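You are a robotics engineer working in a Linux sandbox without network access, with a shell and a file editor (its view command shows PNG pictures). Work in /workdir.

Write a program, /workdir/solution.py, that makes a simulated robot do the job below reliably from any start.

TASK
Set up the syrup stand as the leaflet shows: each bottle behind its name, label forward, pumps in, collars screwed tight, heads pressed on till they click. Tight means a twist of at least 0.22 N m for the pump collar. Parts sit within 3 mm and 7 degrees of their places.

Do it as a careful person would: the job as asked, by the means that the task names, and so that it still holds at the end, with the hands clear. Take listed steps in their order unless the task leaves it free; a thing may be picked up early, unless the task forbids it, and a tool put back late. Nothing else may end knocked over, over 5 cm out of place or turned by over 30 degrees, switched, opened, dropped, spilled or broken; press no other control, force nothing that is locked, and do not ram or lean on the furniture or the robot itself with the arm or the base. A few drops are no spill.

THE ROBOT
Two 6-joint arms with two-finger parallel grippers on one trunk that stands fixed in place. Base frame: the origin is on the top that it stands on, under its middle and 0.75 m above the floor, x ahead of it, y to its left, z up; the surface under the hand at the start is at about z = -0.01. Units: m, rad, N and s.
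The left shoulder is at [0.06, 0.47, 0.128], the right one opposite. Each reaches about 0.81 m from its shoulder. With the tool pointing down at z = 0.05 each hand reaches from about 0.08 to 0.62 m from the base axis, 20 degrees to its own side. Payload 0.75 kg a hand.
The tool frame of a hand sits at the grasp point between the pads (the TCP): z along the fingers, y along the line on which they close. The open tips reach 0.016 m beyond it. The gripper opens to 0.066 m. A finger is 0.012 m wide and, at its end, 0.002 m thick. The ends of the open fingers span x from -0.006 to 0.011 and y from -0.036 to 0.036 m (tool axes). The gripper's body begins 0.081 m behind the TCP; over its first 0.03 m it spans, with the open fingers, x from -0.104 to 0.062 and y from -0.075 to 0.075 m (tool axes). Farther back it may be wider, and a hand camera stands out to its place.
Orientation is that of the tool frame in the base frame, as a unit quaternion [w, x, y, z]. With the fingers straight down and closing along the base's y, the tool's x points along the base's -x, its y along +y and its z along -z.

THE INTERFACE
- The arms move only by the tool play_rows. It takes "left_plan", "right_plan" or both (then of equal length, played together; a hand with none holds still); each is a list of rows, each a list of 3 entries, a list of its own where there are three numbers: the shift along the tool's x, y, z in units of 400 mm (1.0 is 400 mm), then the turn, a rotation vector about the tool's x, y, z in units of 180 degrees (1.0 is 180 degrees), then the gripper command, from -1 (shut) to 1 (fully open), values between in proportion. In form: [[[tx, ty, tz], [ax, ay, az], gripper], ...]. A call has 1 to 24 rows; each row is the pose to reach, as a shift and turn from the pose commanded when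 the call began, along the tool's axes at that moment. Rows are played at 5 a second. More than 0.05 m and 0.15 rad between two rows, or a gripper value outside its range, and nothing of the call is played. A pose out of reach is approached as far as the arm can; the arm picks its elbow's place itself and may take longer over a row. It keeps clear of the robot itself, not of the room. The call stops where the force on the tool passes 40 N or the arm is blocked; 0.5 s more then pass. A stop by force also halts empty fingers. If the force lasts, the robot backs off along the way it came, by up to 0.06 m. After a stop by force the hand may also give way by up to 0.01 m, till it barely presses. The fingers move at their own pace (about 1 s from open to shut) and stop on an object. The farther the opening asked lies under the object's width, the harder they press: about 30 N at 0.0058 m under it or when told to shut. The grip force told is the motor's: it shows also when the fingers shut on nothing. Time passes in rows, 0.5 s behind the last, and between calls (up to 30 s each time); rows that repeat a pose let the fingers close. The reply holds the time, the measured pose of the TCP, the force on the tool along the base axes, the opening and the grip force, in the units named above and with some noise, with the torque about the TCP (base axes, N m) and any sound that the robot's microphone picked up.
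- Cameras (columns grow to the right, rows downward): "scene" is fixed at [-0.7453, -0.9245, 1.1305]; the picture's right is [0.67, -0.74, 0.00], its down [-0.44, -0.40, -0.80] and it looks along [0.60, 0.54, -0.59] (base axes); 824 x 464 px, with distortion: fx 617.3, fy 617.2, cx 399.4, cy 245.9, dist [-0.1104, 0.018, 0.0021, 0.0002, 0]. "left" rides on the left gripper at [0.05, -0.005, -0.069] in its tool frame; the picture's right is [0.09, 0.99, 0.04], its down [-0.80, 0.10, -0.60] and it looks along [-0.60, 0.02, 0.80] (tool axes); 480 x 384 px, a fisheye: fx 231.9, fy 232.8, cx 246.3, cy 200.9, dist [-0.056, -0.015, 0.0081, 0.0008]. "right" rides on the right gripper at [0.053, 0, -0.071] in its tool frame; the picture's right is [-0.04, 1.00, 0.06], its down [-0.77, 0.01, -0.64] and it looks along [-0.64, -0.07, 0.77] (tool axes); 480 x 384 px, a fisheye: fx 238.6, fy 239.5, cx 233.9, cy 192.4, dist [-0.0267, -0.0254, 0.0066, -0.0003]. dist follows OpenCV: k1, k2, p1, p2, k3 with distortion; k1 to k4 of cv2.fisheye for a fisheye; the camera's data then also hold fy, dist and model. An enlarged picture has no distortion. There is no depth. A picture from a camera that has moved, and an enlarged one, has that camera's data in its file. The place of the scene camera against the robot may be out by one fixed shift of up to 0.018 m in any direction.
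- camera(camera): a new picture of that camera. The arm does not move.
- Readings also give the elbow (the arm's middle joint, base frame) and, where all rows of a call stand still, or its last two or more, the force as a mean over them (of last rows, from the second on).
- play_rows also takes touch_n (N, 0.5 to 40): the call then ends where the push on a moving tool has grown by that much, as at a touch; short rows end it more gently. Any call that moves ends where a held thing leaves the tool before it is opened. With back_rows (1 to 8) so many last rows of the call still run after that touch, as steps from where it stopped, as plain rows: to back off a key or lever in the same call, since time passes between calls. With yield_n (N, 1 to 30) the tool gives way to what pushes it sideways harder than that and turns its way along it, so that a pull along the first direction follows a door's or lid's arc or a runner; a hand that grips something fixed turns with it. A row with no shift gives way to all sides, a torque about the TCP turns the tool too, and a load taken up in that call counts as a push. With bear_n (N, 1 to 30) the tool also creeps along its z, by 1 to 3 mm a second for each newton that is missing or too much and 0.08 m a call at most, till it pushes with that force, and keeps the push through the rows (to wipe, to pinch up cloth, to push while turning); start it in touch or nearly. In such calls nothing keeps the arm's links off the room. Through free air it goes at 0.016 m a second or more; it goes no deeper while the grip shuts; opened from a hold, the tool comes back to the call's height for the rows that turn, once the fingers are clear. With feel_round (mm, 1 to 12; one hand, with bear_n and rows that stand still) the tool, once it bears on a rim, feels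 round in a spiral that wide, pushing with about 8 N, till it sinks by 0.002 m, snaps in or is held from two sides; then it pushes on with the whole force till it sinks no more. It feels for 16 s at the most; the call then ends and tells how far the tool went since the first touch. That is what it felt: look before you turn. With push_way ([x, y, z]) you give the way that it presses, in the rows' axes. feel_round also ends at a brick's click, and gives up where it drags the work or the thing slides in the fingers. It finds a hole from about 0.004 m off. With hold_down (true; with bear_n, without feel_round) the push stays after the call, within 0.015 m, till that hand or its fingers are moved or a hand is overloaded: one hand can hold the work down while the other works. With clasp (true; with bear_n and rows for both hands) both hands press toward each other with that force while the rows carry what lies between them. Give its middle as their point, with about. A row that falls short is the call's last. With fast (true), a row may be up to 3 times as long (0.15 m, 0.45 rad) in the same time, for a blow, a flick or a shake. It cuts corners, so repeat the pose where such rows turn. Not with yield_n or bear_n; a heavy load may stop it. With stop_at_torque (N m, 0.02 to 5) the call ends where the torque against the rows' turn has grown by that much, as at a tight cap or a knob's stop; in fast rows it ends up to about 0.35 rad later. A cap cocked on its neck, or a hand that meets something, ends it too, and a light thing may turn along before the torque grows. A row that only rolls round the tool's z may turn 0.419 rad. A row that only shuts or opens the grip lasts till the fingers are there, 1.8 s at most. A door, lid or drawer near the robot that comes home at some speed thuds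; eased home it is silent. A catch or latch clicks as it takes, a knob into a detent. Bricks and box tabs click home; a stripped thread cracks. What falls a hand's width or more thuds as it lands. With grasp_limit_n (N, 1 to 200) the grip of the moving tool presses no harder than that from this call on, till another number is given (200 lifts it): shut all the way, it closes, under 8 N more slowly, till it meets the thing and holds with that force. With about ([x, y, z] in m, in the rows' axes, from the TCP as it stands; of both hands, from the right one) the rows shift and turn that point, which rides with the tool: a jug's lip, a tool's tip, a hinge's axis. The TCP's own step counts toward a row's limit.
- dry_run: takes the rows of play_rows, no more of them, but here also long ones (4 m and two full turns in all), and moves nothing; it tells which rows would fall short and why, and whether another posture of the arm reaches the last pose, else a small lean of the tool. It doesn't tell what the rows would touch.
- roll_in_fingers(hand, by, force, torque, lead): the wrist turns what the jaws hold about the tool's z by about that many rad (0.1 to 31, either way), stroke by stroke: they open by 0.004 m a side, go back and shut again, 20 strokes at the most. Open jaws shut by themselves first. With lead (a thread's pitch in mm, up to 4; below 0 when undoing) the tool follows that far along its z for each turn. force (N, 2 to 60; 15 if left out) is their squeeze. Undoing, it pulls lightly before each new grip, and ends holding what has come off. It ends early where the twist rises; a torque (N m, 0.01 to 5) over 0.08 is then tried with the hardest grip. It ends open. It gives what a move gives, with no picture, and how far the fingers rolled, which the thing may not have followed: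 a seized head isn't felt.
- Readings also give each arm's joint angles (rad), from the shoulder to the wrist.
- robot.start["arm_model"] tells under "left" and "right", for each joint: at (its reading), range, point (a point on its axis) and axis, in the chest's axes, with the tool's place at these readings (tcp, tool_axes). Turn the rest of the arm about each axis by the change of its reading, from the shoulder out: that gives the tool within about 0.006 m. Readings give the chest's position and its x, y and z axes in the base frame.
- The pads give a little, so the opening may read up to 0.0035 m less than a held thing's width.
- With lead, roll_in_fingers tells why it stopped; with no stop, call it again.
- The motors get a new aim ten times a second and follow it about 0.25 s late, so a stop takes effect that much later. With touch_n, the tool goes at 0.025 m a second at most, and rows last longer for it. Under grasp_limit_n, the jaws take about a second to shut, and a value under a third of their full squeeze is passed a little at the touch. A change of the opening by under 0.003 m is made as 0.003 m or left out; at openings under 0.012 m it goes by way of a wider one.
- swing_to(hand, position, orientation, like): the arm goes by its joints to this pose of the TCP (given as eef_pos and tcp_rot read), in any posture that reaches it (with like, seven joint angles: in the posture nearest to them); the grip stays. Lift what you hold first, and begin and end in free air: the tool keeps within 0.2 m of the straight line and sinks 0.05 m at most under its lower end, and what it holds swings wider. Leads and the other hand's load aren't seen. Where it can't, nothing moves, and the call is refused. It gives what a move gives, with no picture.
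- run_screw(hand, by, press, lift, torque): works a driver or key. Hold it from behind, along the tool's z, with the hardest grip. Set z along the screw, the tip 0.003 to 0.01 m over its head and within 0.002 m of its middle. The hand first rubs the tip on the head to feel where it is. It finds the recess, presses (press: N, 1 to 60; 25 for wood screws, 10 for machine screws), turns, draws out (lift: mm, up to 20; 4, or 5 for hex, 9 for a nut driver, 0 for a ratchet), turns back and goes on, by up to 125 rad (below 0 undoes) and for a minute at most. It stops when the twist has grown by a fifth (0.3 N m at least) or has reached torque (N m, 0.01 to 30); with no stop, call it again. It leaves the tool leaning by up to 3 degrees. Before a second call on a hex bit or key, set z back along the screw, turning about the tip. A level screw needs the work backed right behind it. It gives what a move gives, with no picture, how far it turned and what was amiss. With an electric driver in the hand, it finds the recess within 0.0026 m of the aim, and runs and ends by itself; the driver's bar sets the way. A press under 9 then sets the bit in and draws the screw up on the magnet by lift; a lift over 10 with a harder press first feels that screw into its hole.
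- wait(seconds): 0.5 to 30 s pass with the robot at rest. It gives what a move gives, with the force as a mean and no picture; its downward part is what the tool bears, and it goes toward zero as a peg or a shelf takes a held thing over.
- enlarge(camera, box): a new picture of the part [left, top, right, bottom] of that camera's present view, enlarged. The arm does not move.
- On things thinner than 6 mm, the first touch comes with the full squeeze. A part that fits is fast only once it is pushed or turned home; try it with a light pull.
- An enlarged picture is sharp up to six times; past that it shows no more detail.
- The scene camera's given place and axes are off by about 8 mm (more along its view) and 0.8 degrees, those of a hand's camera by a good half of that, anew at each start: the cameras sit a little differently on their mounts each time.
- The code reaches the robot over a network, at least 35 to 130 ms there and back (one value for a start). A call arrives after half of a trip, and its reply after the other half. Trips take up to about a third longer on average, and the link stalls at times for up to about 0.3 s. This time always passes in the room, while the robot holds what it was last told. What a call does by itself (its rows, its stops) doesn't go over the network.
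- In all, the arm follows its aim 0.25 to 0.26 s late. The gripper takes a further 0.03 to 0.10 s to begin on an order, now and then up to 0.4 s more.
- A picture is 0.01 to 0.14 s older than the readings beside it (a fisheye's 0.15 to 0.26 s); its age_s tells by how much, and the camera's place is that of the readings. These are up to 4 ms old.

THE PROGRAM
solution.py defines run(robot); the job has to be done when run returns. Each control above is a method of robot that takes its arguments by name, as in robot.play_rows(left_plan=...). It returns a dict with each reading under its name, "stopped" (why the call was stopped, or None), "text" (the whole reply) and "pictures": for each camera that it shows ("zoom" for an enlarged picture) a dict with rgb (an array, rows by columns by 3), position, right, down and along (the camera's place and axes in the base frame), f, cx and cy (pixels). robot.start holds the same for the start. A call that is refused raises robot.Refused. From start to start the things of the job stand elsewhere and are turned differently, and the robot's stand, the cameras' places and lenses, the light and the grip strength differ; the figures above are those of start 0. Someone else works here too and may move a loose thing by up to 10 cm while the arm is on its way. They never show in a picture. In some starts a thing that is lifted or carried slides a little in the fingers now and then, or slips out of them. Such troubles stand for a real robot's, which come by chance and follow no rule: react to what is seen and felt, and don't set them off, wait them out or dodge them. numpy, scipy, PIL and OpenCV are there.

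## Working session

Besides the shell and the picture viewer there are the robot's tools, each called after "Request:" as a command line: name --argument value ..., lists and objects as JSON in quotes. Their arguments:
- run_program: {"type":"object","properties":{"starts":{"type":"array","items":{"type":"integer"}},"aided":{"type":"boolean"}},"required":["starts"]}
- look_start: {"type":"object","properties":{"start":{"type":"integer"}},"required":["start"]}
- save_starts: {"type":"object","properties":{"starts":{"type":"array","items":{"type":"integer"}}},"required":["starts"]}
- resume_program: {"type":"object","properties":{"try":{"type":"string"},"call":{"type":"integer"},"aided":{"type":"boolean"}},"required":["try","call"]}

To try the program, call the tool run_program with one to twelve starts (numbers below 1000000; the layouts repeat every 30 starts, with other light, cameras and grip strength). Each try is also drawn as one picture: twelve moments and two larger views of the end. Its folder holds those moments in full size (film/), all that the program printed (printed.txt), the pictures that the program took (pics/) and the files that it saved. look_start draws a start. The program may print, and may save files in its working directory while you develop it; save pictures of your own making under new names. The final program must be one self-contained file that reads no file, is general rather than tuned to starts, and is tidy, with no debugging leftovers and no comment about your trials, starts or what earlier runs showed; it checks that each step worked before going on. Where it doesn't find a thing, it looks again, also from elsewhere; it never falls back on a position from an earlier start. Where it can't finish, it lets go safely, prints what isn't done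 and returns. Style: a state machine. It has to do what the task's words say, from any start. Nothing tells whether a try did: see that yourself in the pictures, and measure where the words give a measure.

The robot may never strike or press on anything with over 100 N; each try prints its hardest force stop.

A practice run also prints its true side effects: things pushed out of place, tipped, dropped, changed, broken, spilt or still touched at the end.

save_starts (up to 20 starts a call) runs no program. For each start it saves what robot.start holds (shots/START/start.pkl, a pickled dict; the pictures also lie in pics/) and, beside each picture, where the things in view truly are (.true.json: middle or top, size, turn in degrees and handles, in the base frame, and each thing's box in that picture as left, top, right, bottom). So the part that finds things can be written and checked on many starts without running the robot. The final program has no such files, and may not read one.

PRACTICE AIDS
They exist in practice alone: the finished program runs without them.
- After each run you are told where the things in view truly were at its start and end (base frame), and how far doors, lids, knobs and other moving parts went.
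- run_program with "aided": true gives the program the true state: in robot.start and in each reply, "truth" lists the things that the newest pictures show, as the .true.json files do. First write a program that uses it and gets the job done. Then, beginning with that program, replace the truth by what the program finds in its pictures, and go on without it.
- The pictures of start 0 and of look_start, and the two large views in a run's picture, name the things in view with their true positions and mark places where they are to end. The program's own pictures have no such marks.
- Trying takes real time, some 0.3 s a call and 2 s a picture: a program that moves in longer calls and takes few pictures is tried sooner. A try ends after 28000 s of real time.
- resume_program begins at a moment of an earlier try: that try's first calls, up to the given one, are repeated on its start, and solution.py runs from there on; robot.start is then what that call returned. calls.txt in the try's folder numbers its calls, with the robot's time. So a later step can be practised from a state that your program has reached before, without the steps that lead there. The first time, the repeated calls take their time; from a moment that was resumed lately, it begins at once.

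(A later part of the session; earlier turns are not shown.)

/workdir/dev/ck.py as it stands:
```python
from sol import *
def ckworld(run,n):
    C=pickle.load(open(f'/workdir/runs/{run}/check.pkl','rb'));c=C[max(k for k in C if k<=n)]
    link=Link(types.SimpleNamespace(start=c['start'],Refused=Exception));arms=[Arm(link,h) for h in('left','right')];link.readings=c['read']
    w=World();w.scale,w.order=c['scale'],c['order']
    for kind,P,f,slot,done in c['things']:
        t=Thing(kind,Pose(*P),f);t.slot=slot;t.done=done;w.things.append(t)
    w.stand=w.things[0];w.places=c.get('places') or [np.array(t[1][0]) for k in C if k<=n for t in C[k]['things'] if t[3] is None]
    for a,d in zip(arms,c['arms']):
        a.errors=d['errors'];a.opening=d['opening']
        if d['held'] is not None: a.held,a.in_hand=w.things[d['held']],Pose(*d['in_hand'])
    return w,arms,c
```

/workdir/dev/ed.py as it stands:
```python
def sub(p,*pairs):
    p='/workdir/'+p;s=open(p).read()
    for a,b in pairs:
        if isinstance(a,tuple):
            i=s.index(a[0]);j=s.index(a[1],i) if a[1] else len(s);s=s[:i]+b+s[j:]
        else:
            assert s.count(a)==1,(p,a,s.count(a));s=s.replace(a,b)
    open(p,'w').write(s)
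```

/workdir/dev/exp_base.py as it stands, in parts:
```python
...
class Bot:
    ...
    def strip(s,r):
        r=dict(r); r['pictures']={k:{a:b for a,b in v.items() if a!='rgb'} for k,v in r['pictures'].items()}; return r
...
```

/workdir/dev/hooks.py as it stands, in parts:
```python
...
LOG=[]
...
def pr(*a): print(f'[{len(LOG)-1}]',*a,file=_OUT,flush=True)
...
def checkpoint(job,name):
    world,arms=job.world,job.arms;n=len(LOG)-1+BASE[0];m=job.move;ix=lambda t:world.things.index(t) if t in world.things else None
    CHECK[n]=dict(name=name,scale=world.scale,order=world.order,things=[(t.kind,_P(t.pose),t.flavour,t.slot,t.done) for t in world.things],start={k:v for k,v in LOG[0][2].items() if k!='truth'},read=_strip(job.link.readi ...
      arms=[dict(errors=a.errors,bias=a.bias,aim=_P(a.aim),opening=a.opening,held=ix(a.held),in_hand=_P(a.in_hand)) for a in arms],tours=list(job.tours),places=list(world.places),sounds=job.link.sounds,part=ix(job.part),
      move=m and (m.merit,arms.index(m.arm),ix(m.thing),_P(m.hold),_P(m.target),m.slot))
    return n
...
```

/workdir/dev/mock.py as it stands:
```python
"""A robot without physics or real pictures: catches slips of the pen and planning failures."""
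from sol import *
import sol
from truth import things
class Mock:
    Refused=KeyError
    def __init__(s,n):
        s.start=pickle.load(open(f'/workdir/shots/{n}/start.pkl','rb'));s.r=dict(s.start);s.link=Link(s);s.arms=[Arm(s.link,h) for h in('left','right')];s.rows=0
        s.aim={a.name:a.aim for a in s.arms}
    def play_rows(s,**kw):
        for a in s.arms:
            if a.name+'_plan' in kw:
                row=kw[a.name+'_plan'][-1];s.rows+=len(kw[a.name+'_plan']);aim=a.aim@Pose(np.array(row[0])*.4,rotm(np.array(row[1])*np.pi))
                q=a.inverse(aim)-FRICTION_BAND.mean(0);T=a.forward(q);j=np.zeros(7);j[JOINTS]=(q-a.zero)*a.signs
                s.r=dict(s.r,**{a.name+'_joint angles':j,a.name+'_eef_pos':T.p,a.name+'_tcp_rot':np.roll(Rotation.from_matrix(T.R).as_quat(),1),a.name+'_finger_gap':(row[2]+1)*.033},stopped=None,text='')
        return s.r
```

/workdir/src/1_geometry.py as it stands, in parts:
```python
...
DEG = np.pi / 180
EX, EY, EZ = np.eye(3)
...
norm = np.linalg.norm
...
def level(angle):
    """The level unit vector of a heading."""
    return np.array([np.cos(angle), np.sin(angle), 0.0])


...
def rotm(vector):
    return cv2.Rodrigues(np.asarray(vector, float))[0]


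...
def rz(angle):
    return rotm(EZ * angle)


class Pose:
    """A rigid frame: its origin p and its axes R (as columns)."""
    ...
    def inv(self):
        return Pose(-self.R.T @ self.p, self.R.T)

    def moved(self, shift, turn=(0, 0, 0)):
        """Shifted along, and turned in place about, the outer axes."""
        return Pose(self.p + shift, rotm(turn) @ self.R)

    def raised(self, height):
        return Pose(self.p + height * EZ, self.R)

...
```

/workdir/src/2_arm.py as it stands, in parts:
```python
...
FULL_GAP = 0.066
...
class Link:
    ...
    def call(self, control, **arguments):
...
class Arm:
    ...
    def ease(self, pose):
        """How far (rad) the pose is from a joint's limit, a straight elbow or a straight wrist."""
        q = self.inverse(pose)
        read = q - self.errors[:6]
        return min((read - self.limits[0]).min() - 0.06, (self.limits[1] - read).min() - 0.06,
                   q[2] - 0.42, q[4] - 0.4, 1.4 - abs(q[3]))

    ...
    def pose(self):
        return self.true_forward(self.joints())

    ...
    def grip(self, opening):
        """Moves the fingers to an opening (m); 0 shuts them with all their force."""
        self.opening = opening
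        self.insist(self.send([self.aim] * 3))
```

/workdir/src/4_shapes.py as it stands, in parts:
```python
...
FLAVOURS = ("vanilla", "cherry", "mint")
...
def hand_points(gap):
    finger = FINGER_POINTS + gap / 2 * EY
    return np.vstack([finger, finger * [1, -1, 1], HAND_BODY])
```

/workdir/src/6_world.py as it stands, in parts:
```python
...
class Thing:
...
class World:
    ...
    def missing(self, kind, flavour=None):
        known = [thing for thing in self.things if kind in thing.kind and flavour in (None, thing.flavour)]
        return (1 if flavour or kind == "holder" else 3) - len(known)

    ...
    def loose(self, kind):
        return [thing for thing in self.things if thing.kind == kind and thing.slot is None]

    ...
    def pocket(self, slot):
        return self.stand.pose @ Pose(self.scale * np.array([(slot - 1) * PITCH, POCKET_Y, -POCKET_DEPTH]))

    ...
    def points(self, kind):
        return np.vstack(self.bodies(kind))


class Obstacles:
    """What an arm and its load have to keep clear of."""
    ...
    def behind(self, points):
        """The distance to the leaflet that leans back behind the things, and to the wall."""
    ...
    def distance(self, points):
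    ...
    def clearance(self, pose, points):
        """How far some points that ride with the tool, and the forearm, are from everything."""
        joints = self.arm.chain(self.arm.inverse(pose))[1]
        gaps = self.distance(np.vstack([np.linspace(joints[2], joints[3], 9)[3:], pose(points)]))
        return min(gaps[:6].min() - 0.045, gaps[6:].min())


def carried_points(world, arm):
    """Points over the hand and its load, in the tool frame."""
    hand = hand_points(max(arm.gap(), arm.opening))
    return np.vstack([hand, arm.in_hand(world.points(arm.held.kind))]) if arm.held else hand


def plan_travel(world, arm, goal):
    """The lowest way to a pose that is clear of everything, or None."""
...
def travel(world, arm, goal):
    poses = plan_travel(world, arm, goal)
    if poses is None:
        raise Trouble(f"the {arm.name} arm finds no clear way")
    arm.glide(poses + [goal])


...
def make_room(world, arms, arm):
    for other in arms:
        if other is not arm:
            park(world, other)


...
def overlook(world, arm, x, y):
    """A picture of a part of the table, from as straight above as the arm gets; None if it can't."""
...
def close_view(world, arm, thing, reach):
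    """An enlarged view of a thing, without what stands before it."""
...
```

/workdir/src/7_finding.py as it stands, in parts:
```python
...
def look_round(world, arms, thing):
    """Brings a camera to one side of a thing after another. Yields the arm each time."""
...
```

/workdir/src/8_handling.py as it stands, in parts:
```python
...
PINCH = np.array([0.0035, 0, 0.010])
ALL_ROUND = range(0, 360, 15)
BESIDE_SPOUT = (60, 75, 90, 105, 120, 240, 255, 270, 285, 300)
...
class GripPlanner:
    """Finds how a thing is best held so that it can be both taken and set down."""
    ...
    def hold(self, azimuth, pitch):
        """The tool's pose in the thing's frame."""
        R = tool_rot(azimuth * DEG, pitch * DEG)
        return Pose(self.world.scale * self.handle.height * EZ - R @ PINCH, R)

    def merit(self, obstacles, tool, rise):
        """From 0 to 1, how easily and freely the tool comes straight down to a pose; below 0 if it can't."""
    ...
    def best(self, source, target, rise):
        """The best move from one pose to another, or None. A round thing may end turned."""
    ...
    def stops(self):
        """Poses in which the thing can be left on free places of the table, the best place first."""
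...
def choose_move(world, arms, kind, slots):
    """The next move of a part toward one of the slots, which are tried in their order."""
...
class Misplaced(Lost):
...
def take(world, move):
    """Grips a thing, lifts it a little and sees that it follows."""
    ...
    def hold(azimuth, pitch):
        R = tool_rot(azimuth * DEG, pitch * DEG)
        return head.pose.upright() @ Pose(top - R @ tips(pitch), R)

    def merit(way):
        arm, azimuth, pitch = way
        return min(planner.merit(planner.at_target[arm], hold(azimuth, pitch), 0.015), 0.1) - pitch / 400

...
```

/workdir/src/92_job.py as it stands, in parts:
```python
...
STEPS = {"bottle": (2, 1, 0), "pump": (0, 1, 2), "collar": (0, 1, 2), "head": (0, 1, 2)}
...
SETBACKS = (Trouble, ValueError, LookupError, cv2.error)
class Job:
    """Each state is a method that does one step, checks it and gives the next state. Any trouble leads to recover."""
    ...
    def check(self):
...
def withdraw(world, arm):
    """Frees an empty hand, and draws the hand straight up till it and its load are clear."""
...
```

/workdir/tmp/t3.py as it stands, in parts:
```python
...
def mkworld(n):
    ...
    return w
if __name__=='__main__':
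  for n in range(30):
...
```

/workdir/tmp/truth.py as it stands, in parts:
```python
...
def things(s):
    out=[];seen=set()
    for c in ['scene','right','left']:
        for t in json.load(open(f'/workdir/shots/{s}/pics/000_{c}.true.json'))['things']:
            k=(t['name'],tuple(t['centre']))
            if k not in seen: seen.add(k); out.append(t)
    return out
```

```bash
cd /workdir && python3 - <<'E'
import pickle,numpy as np
D=pickle.load(open('dev/layouts.pkl','rb'))
for n in D:
    s=[t for t in D[n] if t['name']=='syrup stand'];l=[t for t in D[n] if 'leaflet' in t['name'] and 'syrup' in t['name']]
    if s and l:
        s,l=s[0],l[0];a=np.radians(s['yaw']);d=np.subtract(l['centre'],s['centre'])
        print(n,'x %.0f y %.0f dyaw %.0f'%(1e3*(d[0]*np.cos(a)+d[1]*np.sin(a)),1e3*(-d[0]*np.sin(a)+d[1]*np.cos(a)),l['yaw']-s['yaw']),l.get('size'),end=' | ')
print(l)
E
cat > tmp/mc1.py <<'E'
import sys,time; sys.path.insert(0,'tmp')
from t3 import *
rng=np.random.default_rng(int(sys.argv[2]) if len(sys.argv)>2 else 0)
H={'bottle':0,'pump':.013,'collar':.104,'head':.149}
def prepared(n,kind,k):
    w=mkworld(n)
    if not w: return None,None
    for kk,h in H.items():
        for i,slot in enumerate(STEPS[kk]):
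            C=[t for t in w.loose(kk) if t.flavour in(None,FLAVOURS[slot])];t=C[rng.integers(len(C))]
            if kk==kind and i==k: return w,t
            t.pose,t.slot,t.done=w.pocket(slot).raised(h),slot,True
if __name__=='__main__':
  tot=collections.Counter();FAIL=[]
  for n in range(30):
    m=Mock(n)
    for kind in sys.argv[1].split(','):
      for k in (0,1,2,2):
        w,t=prepared(n,kind,k)
        if not w: continue
        P=t.pose;ob=Obstacles(w,m.arms[0],[t])
        for _ in range(500):
            t.pose=P.moved(level(rng.uniform(0,6.28))*rng.uniform(.04,.1))
            if ob.distance(t.pose(w.points(kind))).min()>.012 and t.pose.p[0]>.02: break
        w.places.append(t.pose.p);loose=w.loose;w.loose=lambda kk:[x for x in loose(kk) if kk!=kind or x is t]
        t0=time.time()
        try: x=choose_move(w,m.arms,kind,STEPS[kind][k:]);tot[kind,'relay' if x.slot is None else 'direct']+=1
        except Trouble: tot[kind,'FAIL']+=1;print(n,kind,k,t.pose.p.round(3),round(t.pose.yaw/DEG),'behind %.3f gap %.3f'%(ob.behind(t.pose.p[None])[0],ob.distance(t.pose.p[None]+.01*EZ)[0]),round(time.time()-t0),flush=True);FAIL.append((n,kind,k,[(x.kind,x.pose.p,x.pose.R,x.flavour,x.slot) for x in w.things],w.things.index(t)))
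  print(tot);pickle.dump(FAIL,open('tmp/fail_%s.pkl'%sys.argv[1],'wb'))
E
(python3 tmp/mc1.py head > tmp/mc_h.txt &  python3 tmp/mc1.py collar,bottle > tmp/mc_c.txt; wait); cat tmp/mc_h.txt tmp/mc_c.txt
```

```text
0 x -19 y 206 dyaw 2 [0.42, 0.193, 0.265] | 1 x -6 y 202 dyaw 1 [0.42, 0.193, 0.265] | 2 x 0 y 223 dyaw 0 [0.42, 0.193, 0.265] | 3 x 87 y 188 dyaw 2 [0.42, 0.193, 0.265] | 4 x -2 y 215 dyaw -1 [0.42, 0.193, 0.265] | 5 x -13 y 188 dyaw -7 [0.42, 0.193, 0.265] | 6 x 109 y 185 dyaw -13 [0.42, 0.193, 0.265] | 7 x -69 y 184 dyaw 8 [0.42, 0.193, 0.265] | 9 x 48 y 202 dyaw 4 [0.42, 0.193, 0.265] | 10 x -120 y 186 dyaw 0 [0.42, 0.193, 0.265] | 12 x 110 y 223 dyaw -4 [0.42, 0.193, 0.265] | 13 x -6 y 188 dyaw -7 [0.42, 0.193, 0.265] | 14 x -37 y 185 dyaw -1 [0.42, 0.193, 0.265] | 15 x 70 y 209 dyaw 4 [0.42, 0.193, 0.265] | 16 x -144 y 188 dyaw 2 [0.42, 0.193, 0.265] | 17 x -33 y 178 dyaw -1 [0.42, 0.193, 0.265] | 18 x 13 y 192 dyaw 0 [0.42, 0.193, 0.265] | 19 x -17 y 212 dyaw 5 [0.42, 0.193, 0.265] | 20 x -124 y 224 dyaw -6 [0.42, 0.193, 0.265] | 21 x 75 y 173 dyaw 0 [0.42, 0.193, 0.265] | 22 x -22 y 217 dyaw 1 [0.42, 0.193, 0.265] | 23 x 30 y 170 dyaw -2 [0.42, 0.193, 0.265] | 25 x -52 y 197 dyaw 3 [0.42, 0.193, 0.265] | 26 x 93 y 182 dyaw -4 [0.42, 0.193, 0.265] | 27 x 73 y 200 dyaw -4 [0.42, 0.193, 0.265] | 28 x -9 y 202 dyaw 4 [0.42, 0.193, 0.265] | 29 x 39 y 186 dyaw 4 [0.42, 0.193, 0.265] | {'name': 'syrup stand leaflet', 'centre': [0.561, -0.116, 0.128], 'size': [0.42, 0.193, 0.265], 'yaw': -89.0, 'tilt': 0, 'foot_top_z': [-0.005, 0.26], 'box': [401, -15, 683, 217]}
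Counter({('head', 'direct'): 104, ('head', 'relay'): 4})
27 bottle 0 [ 0.38  0.07 -0.  ] -68 behind 0.092 gap 0.049 1
Counter({('collar', 'direct'): 103, ('bottle', 'direct'): 67, ('bottle', 'relay'): 40, ('collar', 'relay'): 5, ('bottle', 'FAIL'): 1})
```

```bash
cd /workdir && python3 - <<'E'
import sys; sys.path.insert(0,'dev')
from ed import sub
sub('tmp/mc1.py',("            if ob.distance(t.pose(w.points(kind))).min()>.012 and t.pose.p[0]>.02: break\n","            if free(n,w,m,t)>.006 and t.pose.p[0]>.02: break\n"),
("if __name__","""def free(n,w,m,t):
    ob=Obstacles(w,m.arms[0],[t]);ob.behind=lambda p:1;X=t.pose(w.points(t.kind));l=[x for x in D[n] if x['name']=='syrup stand leaflet'][0]
    q=Pose(l['centre'],rz(l['yaw']*DEG)).inv()(X)
    return min(ob.distance(X).min(),np.maximum(abs(q[:,0])-.21,-q[:,1]-.0965).min())
if __name__"""),("for k in (0,1,2,2):","for k in (0,1,2,2)*int(sys.argv[3]):"))
E
(timeout 570 python3 tmp/mc1.py head 1 6 > tmp/mc_h.txt &  timeout 570 python3 tmp/mc1.py collar,bottle 1 2 > tmp/mc_c.txt; wait); cat tmp/mc_h.txt tmp/mc_c.txt
```

```text
0 head 1 [ 0.27 -0.29 -0.01] 152 behind 0.161 gap 0.030 3
1 head 1 [ 0.25 -0.3  -0.01] -96 behind 0.086 gap 0.020 2
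1 head 2 [ 0.34 -0.24 -0.01] -96 behind 0.023 gap 0.027 1
2 head 0 [ 0.23 -0.1  -0.01] 3 behind 0.119 gap 0.020 4
7 head 2 [ 0.24 -0.15 -0.01] 54 behind 0.086 gap 0.019 1
9 head 2 [ 0.31 -0.06 -0.01] -93 behind 0.097 gap 0.019 1
9 head 2 [ 0.41 -0.34 -0.01] -90 behind 0.022 gap 0.027 1
9 head 2 [ 0.35 -0.32 -0.01] -90 behind 0.041 gap 0.042 1
13 head 1 [ 0.4  -0.09 -0.01] -60 behind 0.061 gap 0.032 4
13 head 0 [ 0.31 -0.13 -0.01] -60 behind 0.141 gap 0.043 5
15 head 1 [ 0.38 -0.1  -0.  ] -81 behind 0.069 gap 0.024 5
15 head 2 [ 0.3   0.14 -0.  ] 16 behind 0.123 gap 0.035 3
17 head 2 [ 0.32  0.03 -0.01] 0 behind 0.127 gap 0.027 2
20 head 2 [ 0.27 -0.28 -0.01] -83 behind 0.022 gap 0.027 1
23 head 1 [ 0.34 -0.34 -0.01] -76 behind 0.030 gap 0.030 2
26 head 1 [ 0.26 -0.26 -0.  ] -103 behind 0.128 gap 0.033 3
26 head 0 [ 0.38 -0.22 -0.  ] -103 behind 0.024 gap 0.029 5
26 head 2 [ 0.39 -0.21 -0.  ] -103 behind 0.023 gap 0.027 1
26 head 0 [ 0.34 -0.21 -0.  ] -103 behind 0.058 gap 0.022 5
26 head 0 [ 0.34 -0.28 -0.  ] -103 behind 0.050 gap 0.019 5
27 head 0 [ 0.42 -0.3  -0.  ] -89 behind 0.065 gap 0.030 3
27 head 0 [ 0.4 -0.3 -0. ] -89 behind 0.085 gap 0.034 3
27 head 1 [ 0.26 -0.23 -0.  ] -81 behind 0.197 gap 0.021 2
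27 head 2 [ 0.45 -0.28 -0.  ] -89 behind 0.045 gap 0.022 1
28 head 0 [ 0.46 -0.34 -0.  ] -89 behind 0.039 gap 0.044 3
28 head 1 [ 0.46 -0.35 -0.  ] -89 behind 0.041 gap 0.037 1
28 head 2 [ 0.46 -0.36 -0.  ] -89 behind 0.043 gap 0.034 1
Counter({('head', 'direct'): 605, ('head', 'FAIL'): 27, ('head', 'relay'): 16})
16 collar 1 [ 0.34 -0.07 -0.  ] -102 behind 0.117 gap 0.024 3
Counter({('collar', 'direct'): 208, ('bottle', 'direct'): 140, ('bottle', 'relay'): 76, ('collar', 'relay'): 7, ('collar', 'FAIL'): 1})
```

```bash
cd /workdir && cat > tmp/mc2.py <<'E'
import sys,time; sys.path.insert(0,'tmp')
from t3 import *
def cases():
    F=pickle.load(open('tmp/fail_head.pkl','rb'))+pickle.load(open('tmp/fail_collar,bottle.pkl','rb'))
    f=[x for x in F if x[0]==23][0];T=list(f[3]);P=Pose([.342,-.325,T[f[4]][1][2]],rz(-71*DEG))@Pose([0,.0145,0]);T[f[4]]=('head',P.p,P.R,None,None)
    for n,kind,k,T,i in [(23,'head',f[2],T,f[4])]+F:
        w=mkworld(n);m=Mock(n)
        for x,(kk,p,R,fl,slot) in zip(w.things,T): x.pose,x.slot=Pose(p,R),slot
        t=w.things[i];w.places.append(t.pose.p)
        yield n,k,w,m,t
if __name__=='__main__':
  for n,k,w,m,t in cases():
    o=[]
    for extra in (.018,.010):
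      pl=GripPlanner(w,m.arms,t);pl.hand=pl.bulk=hand_points(pl.handle.width+extra)
      for name,H,Pi,B in (('p',BESIDE_SPOUT,(-30,-15,0,10,20,30,42,52),(0,)),('hp',BESIDE_SPOUT+(45,135,225,315),(-30,-15,0,10,20,30,42,52),(0,)),('all',ALL_ROUND,(-30,-15,0,10,20,30,42,52),(0,)),('hpb',BESIDE_SPOUT+(45,135,225,315),(-30,-15,0,15,30,45),(-20,-10,10,20))):
        o.append('%s %4.1f'%(name,max(-1,max(pl.merit(pl.at_source[a],t.pose@pl.hold(h,p)@Pose(PINCH,rotm(EX*b*DEG))@Pose(-PINCH),.04) for a in m.arms for h in H for p in Pi for b in B))))
      o.append('|')
    ob=pl.at_source[m.arms[0]]
    print(n,t,'behind %.3f gap %.3f'%(ob.behind(t.pose.p[None])[0],ob.distance(t.pose.p[None]+.01*EZ)[0]),*o,flush=True)
E
cp tmp/fail_head.pkl tmp/fail_head0.pkl; timeout 550 python3 tmp/mc2.py
```

```text
23 head behind 0.023 gap 0.027 p -0.1 hp -0.1 all  0.6 hpb  1.0 | p -0.1 hp -0.1 all  0.8 hpb  1.0 |
0 head behind 0.161 gap 0.030 p  0.5 hp  0.7 all  1.0 hpb  1.0 | p  0.7 hp  0.9 all  1.0 hpb  1.0 |
1 head behind 0.086 gap 0.020 p -0.0 hp  0.2 all  0.9 hpb  0.8 | p  0.2 hp  0.4 all  0.9 hpb  0.8 |
1 head behind 0.023 gap 0.027 p -0.0 hp -0.0 all  0.1 hpb  0.1 | p -0.0 hp -0.0 all  0.1 hpb  0.2 |
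2 head behind 0.119 gap 0.020 p -0.0 hp -0.0 all  0.6 hpb  0.0 | p -0.0 hp -0.0 all  0.6 hpb  0.2 |
7 head behind 0.086 gap 0.019 p -0.0 hp -0.0 all  0.5 hpb -0.0 | p -0.0 hp -0.0 all  0.5 hpb -0.0 |
9 head behind 0.097 gap 0.019 p  0.7 hp  0.7 all  0.7 hpb  0.7 | p  0.7 hp  0.7 all  0.7 hpb  0.7 |
9 head behind 0.022 gap 0.027 p -0.0 hp  0.4 all  0.4 hpb  0.9 | p -0.0 hp  0.4 all  0.5 hpb  0.9 |
9 head behind 0.041 gap 0.042 p -0.0 hp  0.3 all  1.0 hpb  1.0 | p -0.0 hp  0.3 all  1.0 hpb  1.0 |
13 head behind 0.061 gap 0.032 p -0.0 hp -0.0 all  0.5 hpb  0.1 | p  0.1 hp  0.1 all  0.6 hpb  0.1 |
13 head behind 0.141 gap 0.043 p  0.2 hp  1.0 all  1.0 hpb  1.0 | p  0.2 hp  1.0 all  1.0 hpb  1.0 |
15 head behind 0.069 gap 0.024 p -0.0 hp -0.0 all  0.7 hpb  0.1 | p -0.0 hp -0.0 all  0.7 hpb  0.2 |
15 head behind 0.123 gap 0.035 p  0.3 hp  0.8 all  1.0 hpb  1.0 | p  0.5 hp  0.8 all  1.0 hpb  1.0 |
17 head behind 0.127 gap 0.027 p -0.0 hp  0.1 all  1.0 hpb  0.4 | p -0.0 hp  0.3 all  1.0 hpb  0.6 |
20 head behind 0.022 gap 0.027 p -0.0 hp -0.0 all  0.1 hpb  0.5 | p -0.0 hp -0.0 all  0.4 hpb  0.5 |
23 head behind 0.030 gap 0.030 p -0.0 hp -0.0 all  0.8 hpb  0.7 | p -0.0 hp -0.0 all  1.0 hpb  0.8 |
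26 head behind 0.128 gap 0.033 p  0.8 hp  1.0 all  1.0 hpb  1.0 | p  1.0 hp  1.0 all  1.0 hpb  1.0 |
26 head behind 0.024 gap 0.029 p -0.2 hp -0.0 all  0.2 hpb  0.3 | p -0.1 hp  0.0 all  0.4 hpb  0.3 |
26 head behind 0.023 gap 0.027 p -0.2 hp -0.0 all  0.1 hpb  0.3 | p -0.2 hp -0.0 all  0.2 hpb  0.3 |
26 head behind 0.058 gap 0.022 p -0.0 hp -0.0 all  0.4 hpb  0.1 | p -0.0 hp  0.0 all  0.5 hpb  0.1 |
26 head behind 0.050 gap 0.019 p -0.0 hp  0.1 all  0.6 hpb  0.4 | p -0.0 hp  0.2 all  0.6 hpb  0.5 |
27 head behind 0.065 gap 0.030 p -0.0 hp  0.3 all  1.0 hpb  0.8 | p  0.2 hp  0.5 all  1.0 hpb  1.0 |
27 head behind 0.085 gap 0.034 p  0.2 hp  0.9 all  1.0 hpb  1.0 | p  0.2 hp  1.0 all  1.0 hpb  1.0 |
27 head behind 0.197 gap 0.021 p -0.1 hp  0.2 all  1.0 hpb  0.5 | p -0.1 hp  0.3 all  1.0 hpb  0.5 |
27 head behind 0.045 gap 0.022 p -0.0 hp -0.0 all  0.6 hpb  0.1 | p -0.0 hp -0.0 all  0.6 hpb  0.3 |
28 head behind 0.039 gap 0.044 p -0.0 hp  0.8 all  0.8 hpb  0.6 | p -0.0 hp  0.8 all  0.8 hpb  0.6 |
28 head behind 0.041 gap 0.037 p -0.0 hp  0.5 all  1.0 hpb  0.9 | p  0.1 hp  0.5 all  1.0 hpb  0.9 |
28 head behind 0.043 gap 0.034 p -0.1 hp  0.5 all  1.0 hpb  0.9 | p -0.1 hp  0.5 all  1.0 hpb  0.9 |
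16 collar behind 0.117 gap 0.024 p  0.0 hp  0.0 all  0.0 hpb -0.0 | p -0.1 hp -0.1 all -0.1 hpb -0.0 |
```

```bash
cd /workdir && cat > tmp/mv1.py <<'E'
import sys,os; sys.path.insert(0,'dev')
from ck import *
for f in sorted(glob.glob('runs/0[234]*/check.pkl')):
    run=f.split('/')[1]
    if int(run[:3])<28 or run[:3] in('034','037'): continue
    try: C=pickle.load(open(f,'rb'))
    except Exception: continue
    L=[l.strip() for l in open(f'runs/{run}/printed.txt') if 'not where it was' in l or 'left the' in l or 'slid' in l]
    for l in L:
        n=int(l.split()[0]);K=sorted(C)
        if not [k for k in K if k<n]: continue
        b=C[max(k for k in K if k<n)];old=[t[1][0] for t in b['things']]
        for k in K:
            if k>n and len(C[k]['things'])==len(old):
                try: w,arms,c=ckworld(run,k)
                except Exception as e: break
                t=w.things[-1];ob=Obstacles(w,arms[0],[t]);bh=ob.behind(t.pose.p[None])[0];ob.behind=lambda p:1
                gone=[p for p in old if min(norm((p-x.pose.p)[:2]) for x in w.things)>.006]
                print(run,l[:70],'|',t,'moved',[round(norm((p-t.pose.p)[:2])*1e3) for p in gone],'gap %.0f behind %.0f'%(1e3*ob.distance(t.pose(w.points(t.kind))).min(),bh*1e3));break
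E
python3 tmp/mv1.py
```

```text
028_start33 316 the vanilla bottle is not where it was | pump moved [302] gap -15 behind 38
028_start33 328 the vanilla bottle is not where it was | pump moved [] gap -15 behind 38
028_start33 341 the vanilla bottle is not where it was | pump moved [] gap -15 behind 38
028_start33 353 the vanilla bottle is not where it was | pump moved [] gap -15 behind 38
028_start33 365 the vanilla bottle is not where it was | pump moved [] gap -15 behind 38
028_start33 378 the vanilla bottle is not where it was | pump moved [] gap -15 behind 38Traceback (most recent call last):
  File "/workdir/tmp/mv1.py", line 10, in <module>
    n=int(l.split()[0]);K=sorted(C)
ValueError: invalid literal for int() with base 10: 'Not'
```

```bash
cd /workdir && sed -i "s/if 'not where it was' in l or 'left the' in l or 'slid' in l\]/if l[0].isdigit() and ('not where it was' in l or 'left the' in l)]/" tmp/mv1.py && python3 tmp/mv1.py | grep -v 028_start33
```

```text
031_start30 320 the collar is not where it was | collar moved [99] gap 51 behind 76
031_start35 151 the mint bottle is not where it was | mint bottle moved [] gap 52 behind 184
031_start35 158 the mint bottle is not where it was | mint bottle moved [] gap 53 behind 184
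031_start35 165 the mint bottle is not where it was | mint bottle moved [] gap 53 behind 184
031_start35 172 the mint bottle is not where it was | mint bottle moved [] gap 52 behind 184
031_start35 179 the mint bottle is not where it was | mint bottle moved [] gap 53 behind 185
031_start35 186 the mint bottle is not where it was | mint bottle moved [] gap 53 behind 184
032_start34 655 the pump is not where it was | pump moved [104] gap -14 behind 71
032_start34 664 the pump is not where it was | pump moved [] gap -14 behind 71
032_start34 673 the pump is not where it was | pump moved [79] gap -14 behind 72
032_start35 584 the pump is not where it was | pump moved [151] gap -15 behind 48
032_start35 593 the pump is not where it was | pump moved [] gap -15 behind 48
032_start35 602 the pump is not where it was | pump moved [81] gap -15 behind 48
032_start38 606 the pump is not where it was | pump moved [180] gap -14 behind 100
032_start38 614 the pump is not where it was | pump moved [] gap -14 behind 100
032_start38 623 the pump is not where it was | pump moved [156] gap -14 behind 100
032_start42 409 the collar is not where it was | collar moved [83] gap 17 behind 188
032_start43 152 the left arm was stopped: stopped in row 6 (left hand): the held t | mint bottle moved [10] gap 44 behind 135
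032_start43 1200 the head is not where it was | head moved [53] gap 16 behind 55
033_start44 213 the left arm was stopped: stopped in row 9 (left hand): the held t | vanilla bottle moved [8] gap 80 behind 175
033_start44 794 the pump is not where it was | vanilla bottle moved [145] gap -10 behind 41
033_start44 806 the pump is not where it was | vanilla bottle moved [12] gap -10 behind 41
033_start44 844 the pump is not where it was | vanilla bottle moved [225] gap -10 behind 41
033_start44 854 the pump is not where it was | vanilla bottle moved [] gap -10 behind 41
033_start44 864 the pump is not where it was | vanilla bottle moved [] gap -10 behind 41
033_start45 629 the head is not where it was | head moved [94] gap 38 behind 109
033_start49 568 the collar is not where it was | collar moved [] gap 35 behind 134
033_start52 360 the collar is not where it was | collar moved [86] gap 29 behind 24
033_start54 555 the collar is not where it was | collar moved [57] gap 26 behind 130
033_start55 493 the collar is not where it was | collar moved [66] gap 28 behind 122
035_start62 595 the head is not where it was | head moved [94] gap 56 behind 243
035_start63 556 the collar is not where it was | collar moved [54] gap 80 behind 192
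036_start100 434 the collar is not where it was | collar moved [77] gap 50 behind 234
036_start102 566 the head is not where it was | head moved [84] gap 53 behind 97
036_start103 641 the head is not where it was | head moved [83] gap 80 behind 220
036_start106 712 the head is not where it was | head moved [66] gap 33 behind 147
036_start80 646 the head is not where it was | head moved [] gap 22 behind 75
036_start80 655 the head is not where it was | head moved [] gap 21 behind 76
036_start80 664 the head is not where it was | head moved [] gap 21 behind 75
036_start94 639 the head is not where it was | head moved [93] gap 80 behind 284
036_start95 202 the stand is not where it was | pump moved [657] gap -18 behind 124
036_start95 254 the mint bottle is not where it was | mint bottle moved [15] gap 59 behind 244
036_start96 268 the stand is not where it was | pump moved [320] gap -18 behind 199
036_start96 787 the head is not where it was | head moved [] gap 22 behind 114
041_start96 768 the head is not where it was | head moved [86] gap 21 behind 191
```

```bash
cd /workdir && cat > dev/exp_fall.py <<'E'

FALLS=[]
def _experiment(self):
    world,arms=self.world,self.arms
    if self.tours and any(world.missing(kind) for kind in STEPS): return self.search
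    checkpoint(self,'choose')
    rng=np.random.default_rng(int(abs(arms[0].errors[0])*1e7))
    for thing in world.loose('head')+world.loose('collar')+world.loose('pump')[:2]:
      try:
        pl=GripPlanner(world,arms,thing);m=None
        for stop in pl.stops():
            m=pl.best(thing.pose,stop.raised(.03),.04)
            if m and m.merit>.3: break
        if not m: pr('no move',thing);continue
        self.move=m;arm=m.arm;make_room(world,arms,arm);take(world,m)
        base=m.target.raised(rng.uniform(.05,.14)-.03*(thing.kind=='pump'))@arm.in_hand.inv();ob=Obstacles(world,arm);pts=carried_points(world,arm);g=base
        for a in rng.uniform(0,6.28,60):
            h=base.moved(0*EZ,level(a)*rng.uniform(10,55)*DEG*(.3 if thing.kind=='pump' else 1))
            if arm.ease(h)>0 and ob.clearance(h,pts)>.02 and h(pts)[:,2].min()>world.table+.01 and plan_travel(world,arm,h): g=h;break
        travel(world,arm,g);P=arm.pose()@arm.in_hand;arm.grip(FULL_GAP);arm.held=None;world.things.remove(thing);arm.link.call('wait',seconds=1.5)
        name={'pump':'syrup pump'}.get(thing.kind,thing.kind)
        def find():
            T=[t for t in LOG[-1][2]['truth'] if name in t['name'] and all(norm(np.subtract(t['centre'],o.pose.p)[:2])>.02 for o in world.things if o.kind!='stand')]
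            return min(T,key=lambda t:norm(np.subtract(t['centre'],P.p)[:2])) if T else None
        overlook(world,arm,*P.p[:2]);t=find();N=[len(LOG)-1]
        pr('FELL',thing,(P.p*1e3).round(),round(P.tilt/DEG),t and (t['centre'],t['yaw'],t.get('tilt'),t['foot_top_z']))
        if not t: continue
        c=np.r_[t['centre'][:2],world.table];ghost=Thing('collar',Pose(c))
        for a in itertools.islice(look_round(world,arms,ghost),3):
            close_view(world,a,ghost,{'pump':.07,'head':.03,'collar':.018}[thing.kind]);N.append(len(LOG)-1)
        FALLS.append((thing.kind,t,N));world.things.append(ghost)
      except SETBACKS as e:
        pr('trouble',e)
        for a in arms:
            with contextlib.suppress(*SETBACKS): a.held=None;a.grip(FULL_GAP);withdraw(world,a)
    pickle.dump(FALLS,open('falls.pkl','wb'))
_choose=Job.choose
Job.choose=lambda self:_experiment(self) if self.calibrated else _choose(self)
E
./mk dev/hooks.py dev/exp_fall.py
```

```text
2408 solution.py
```

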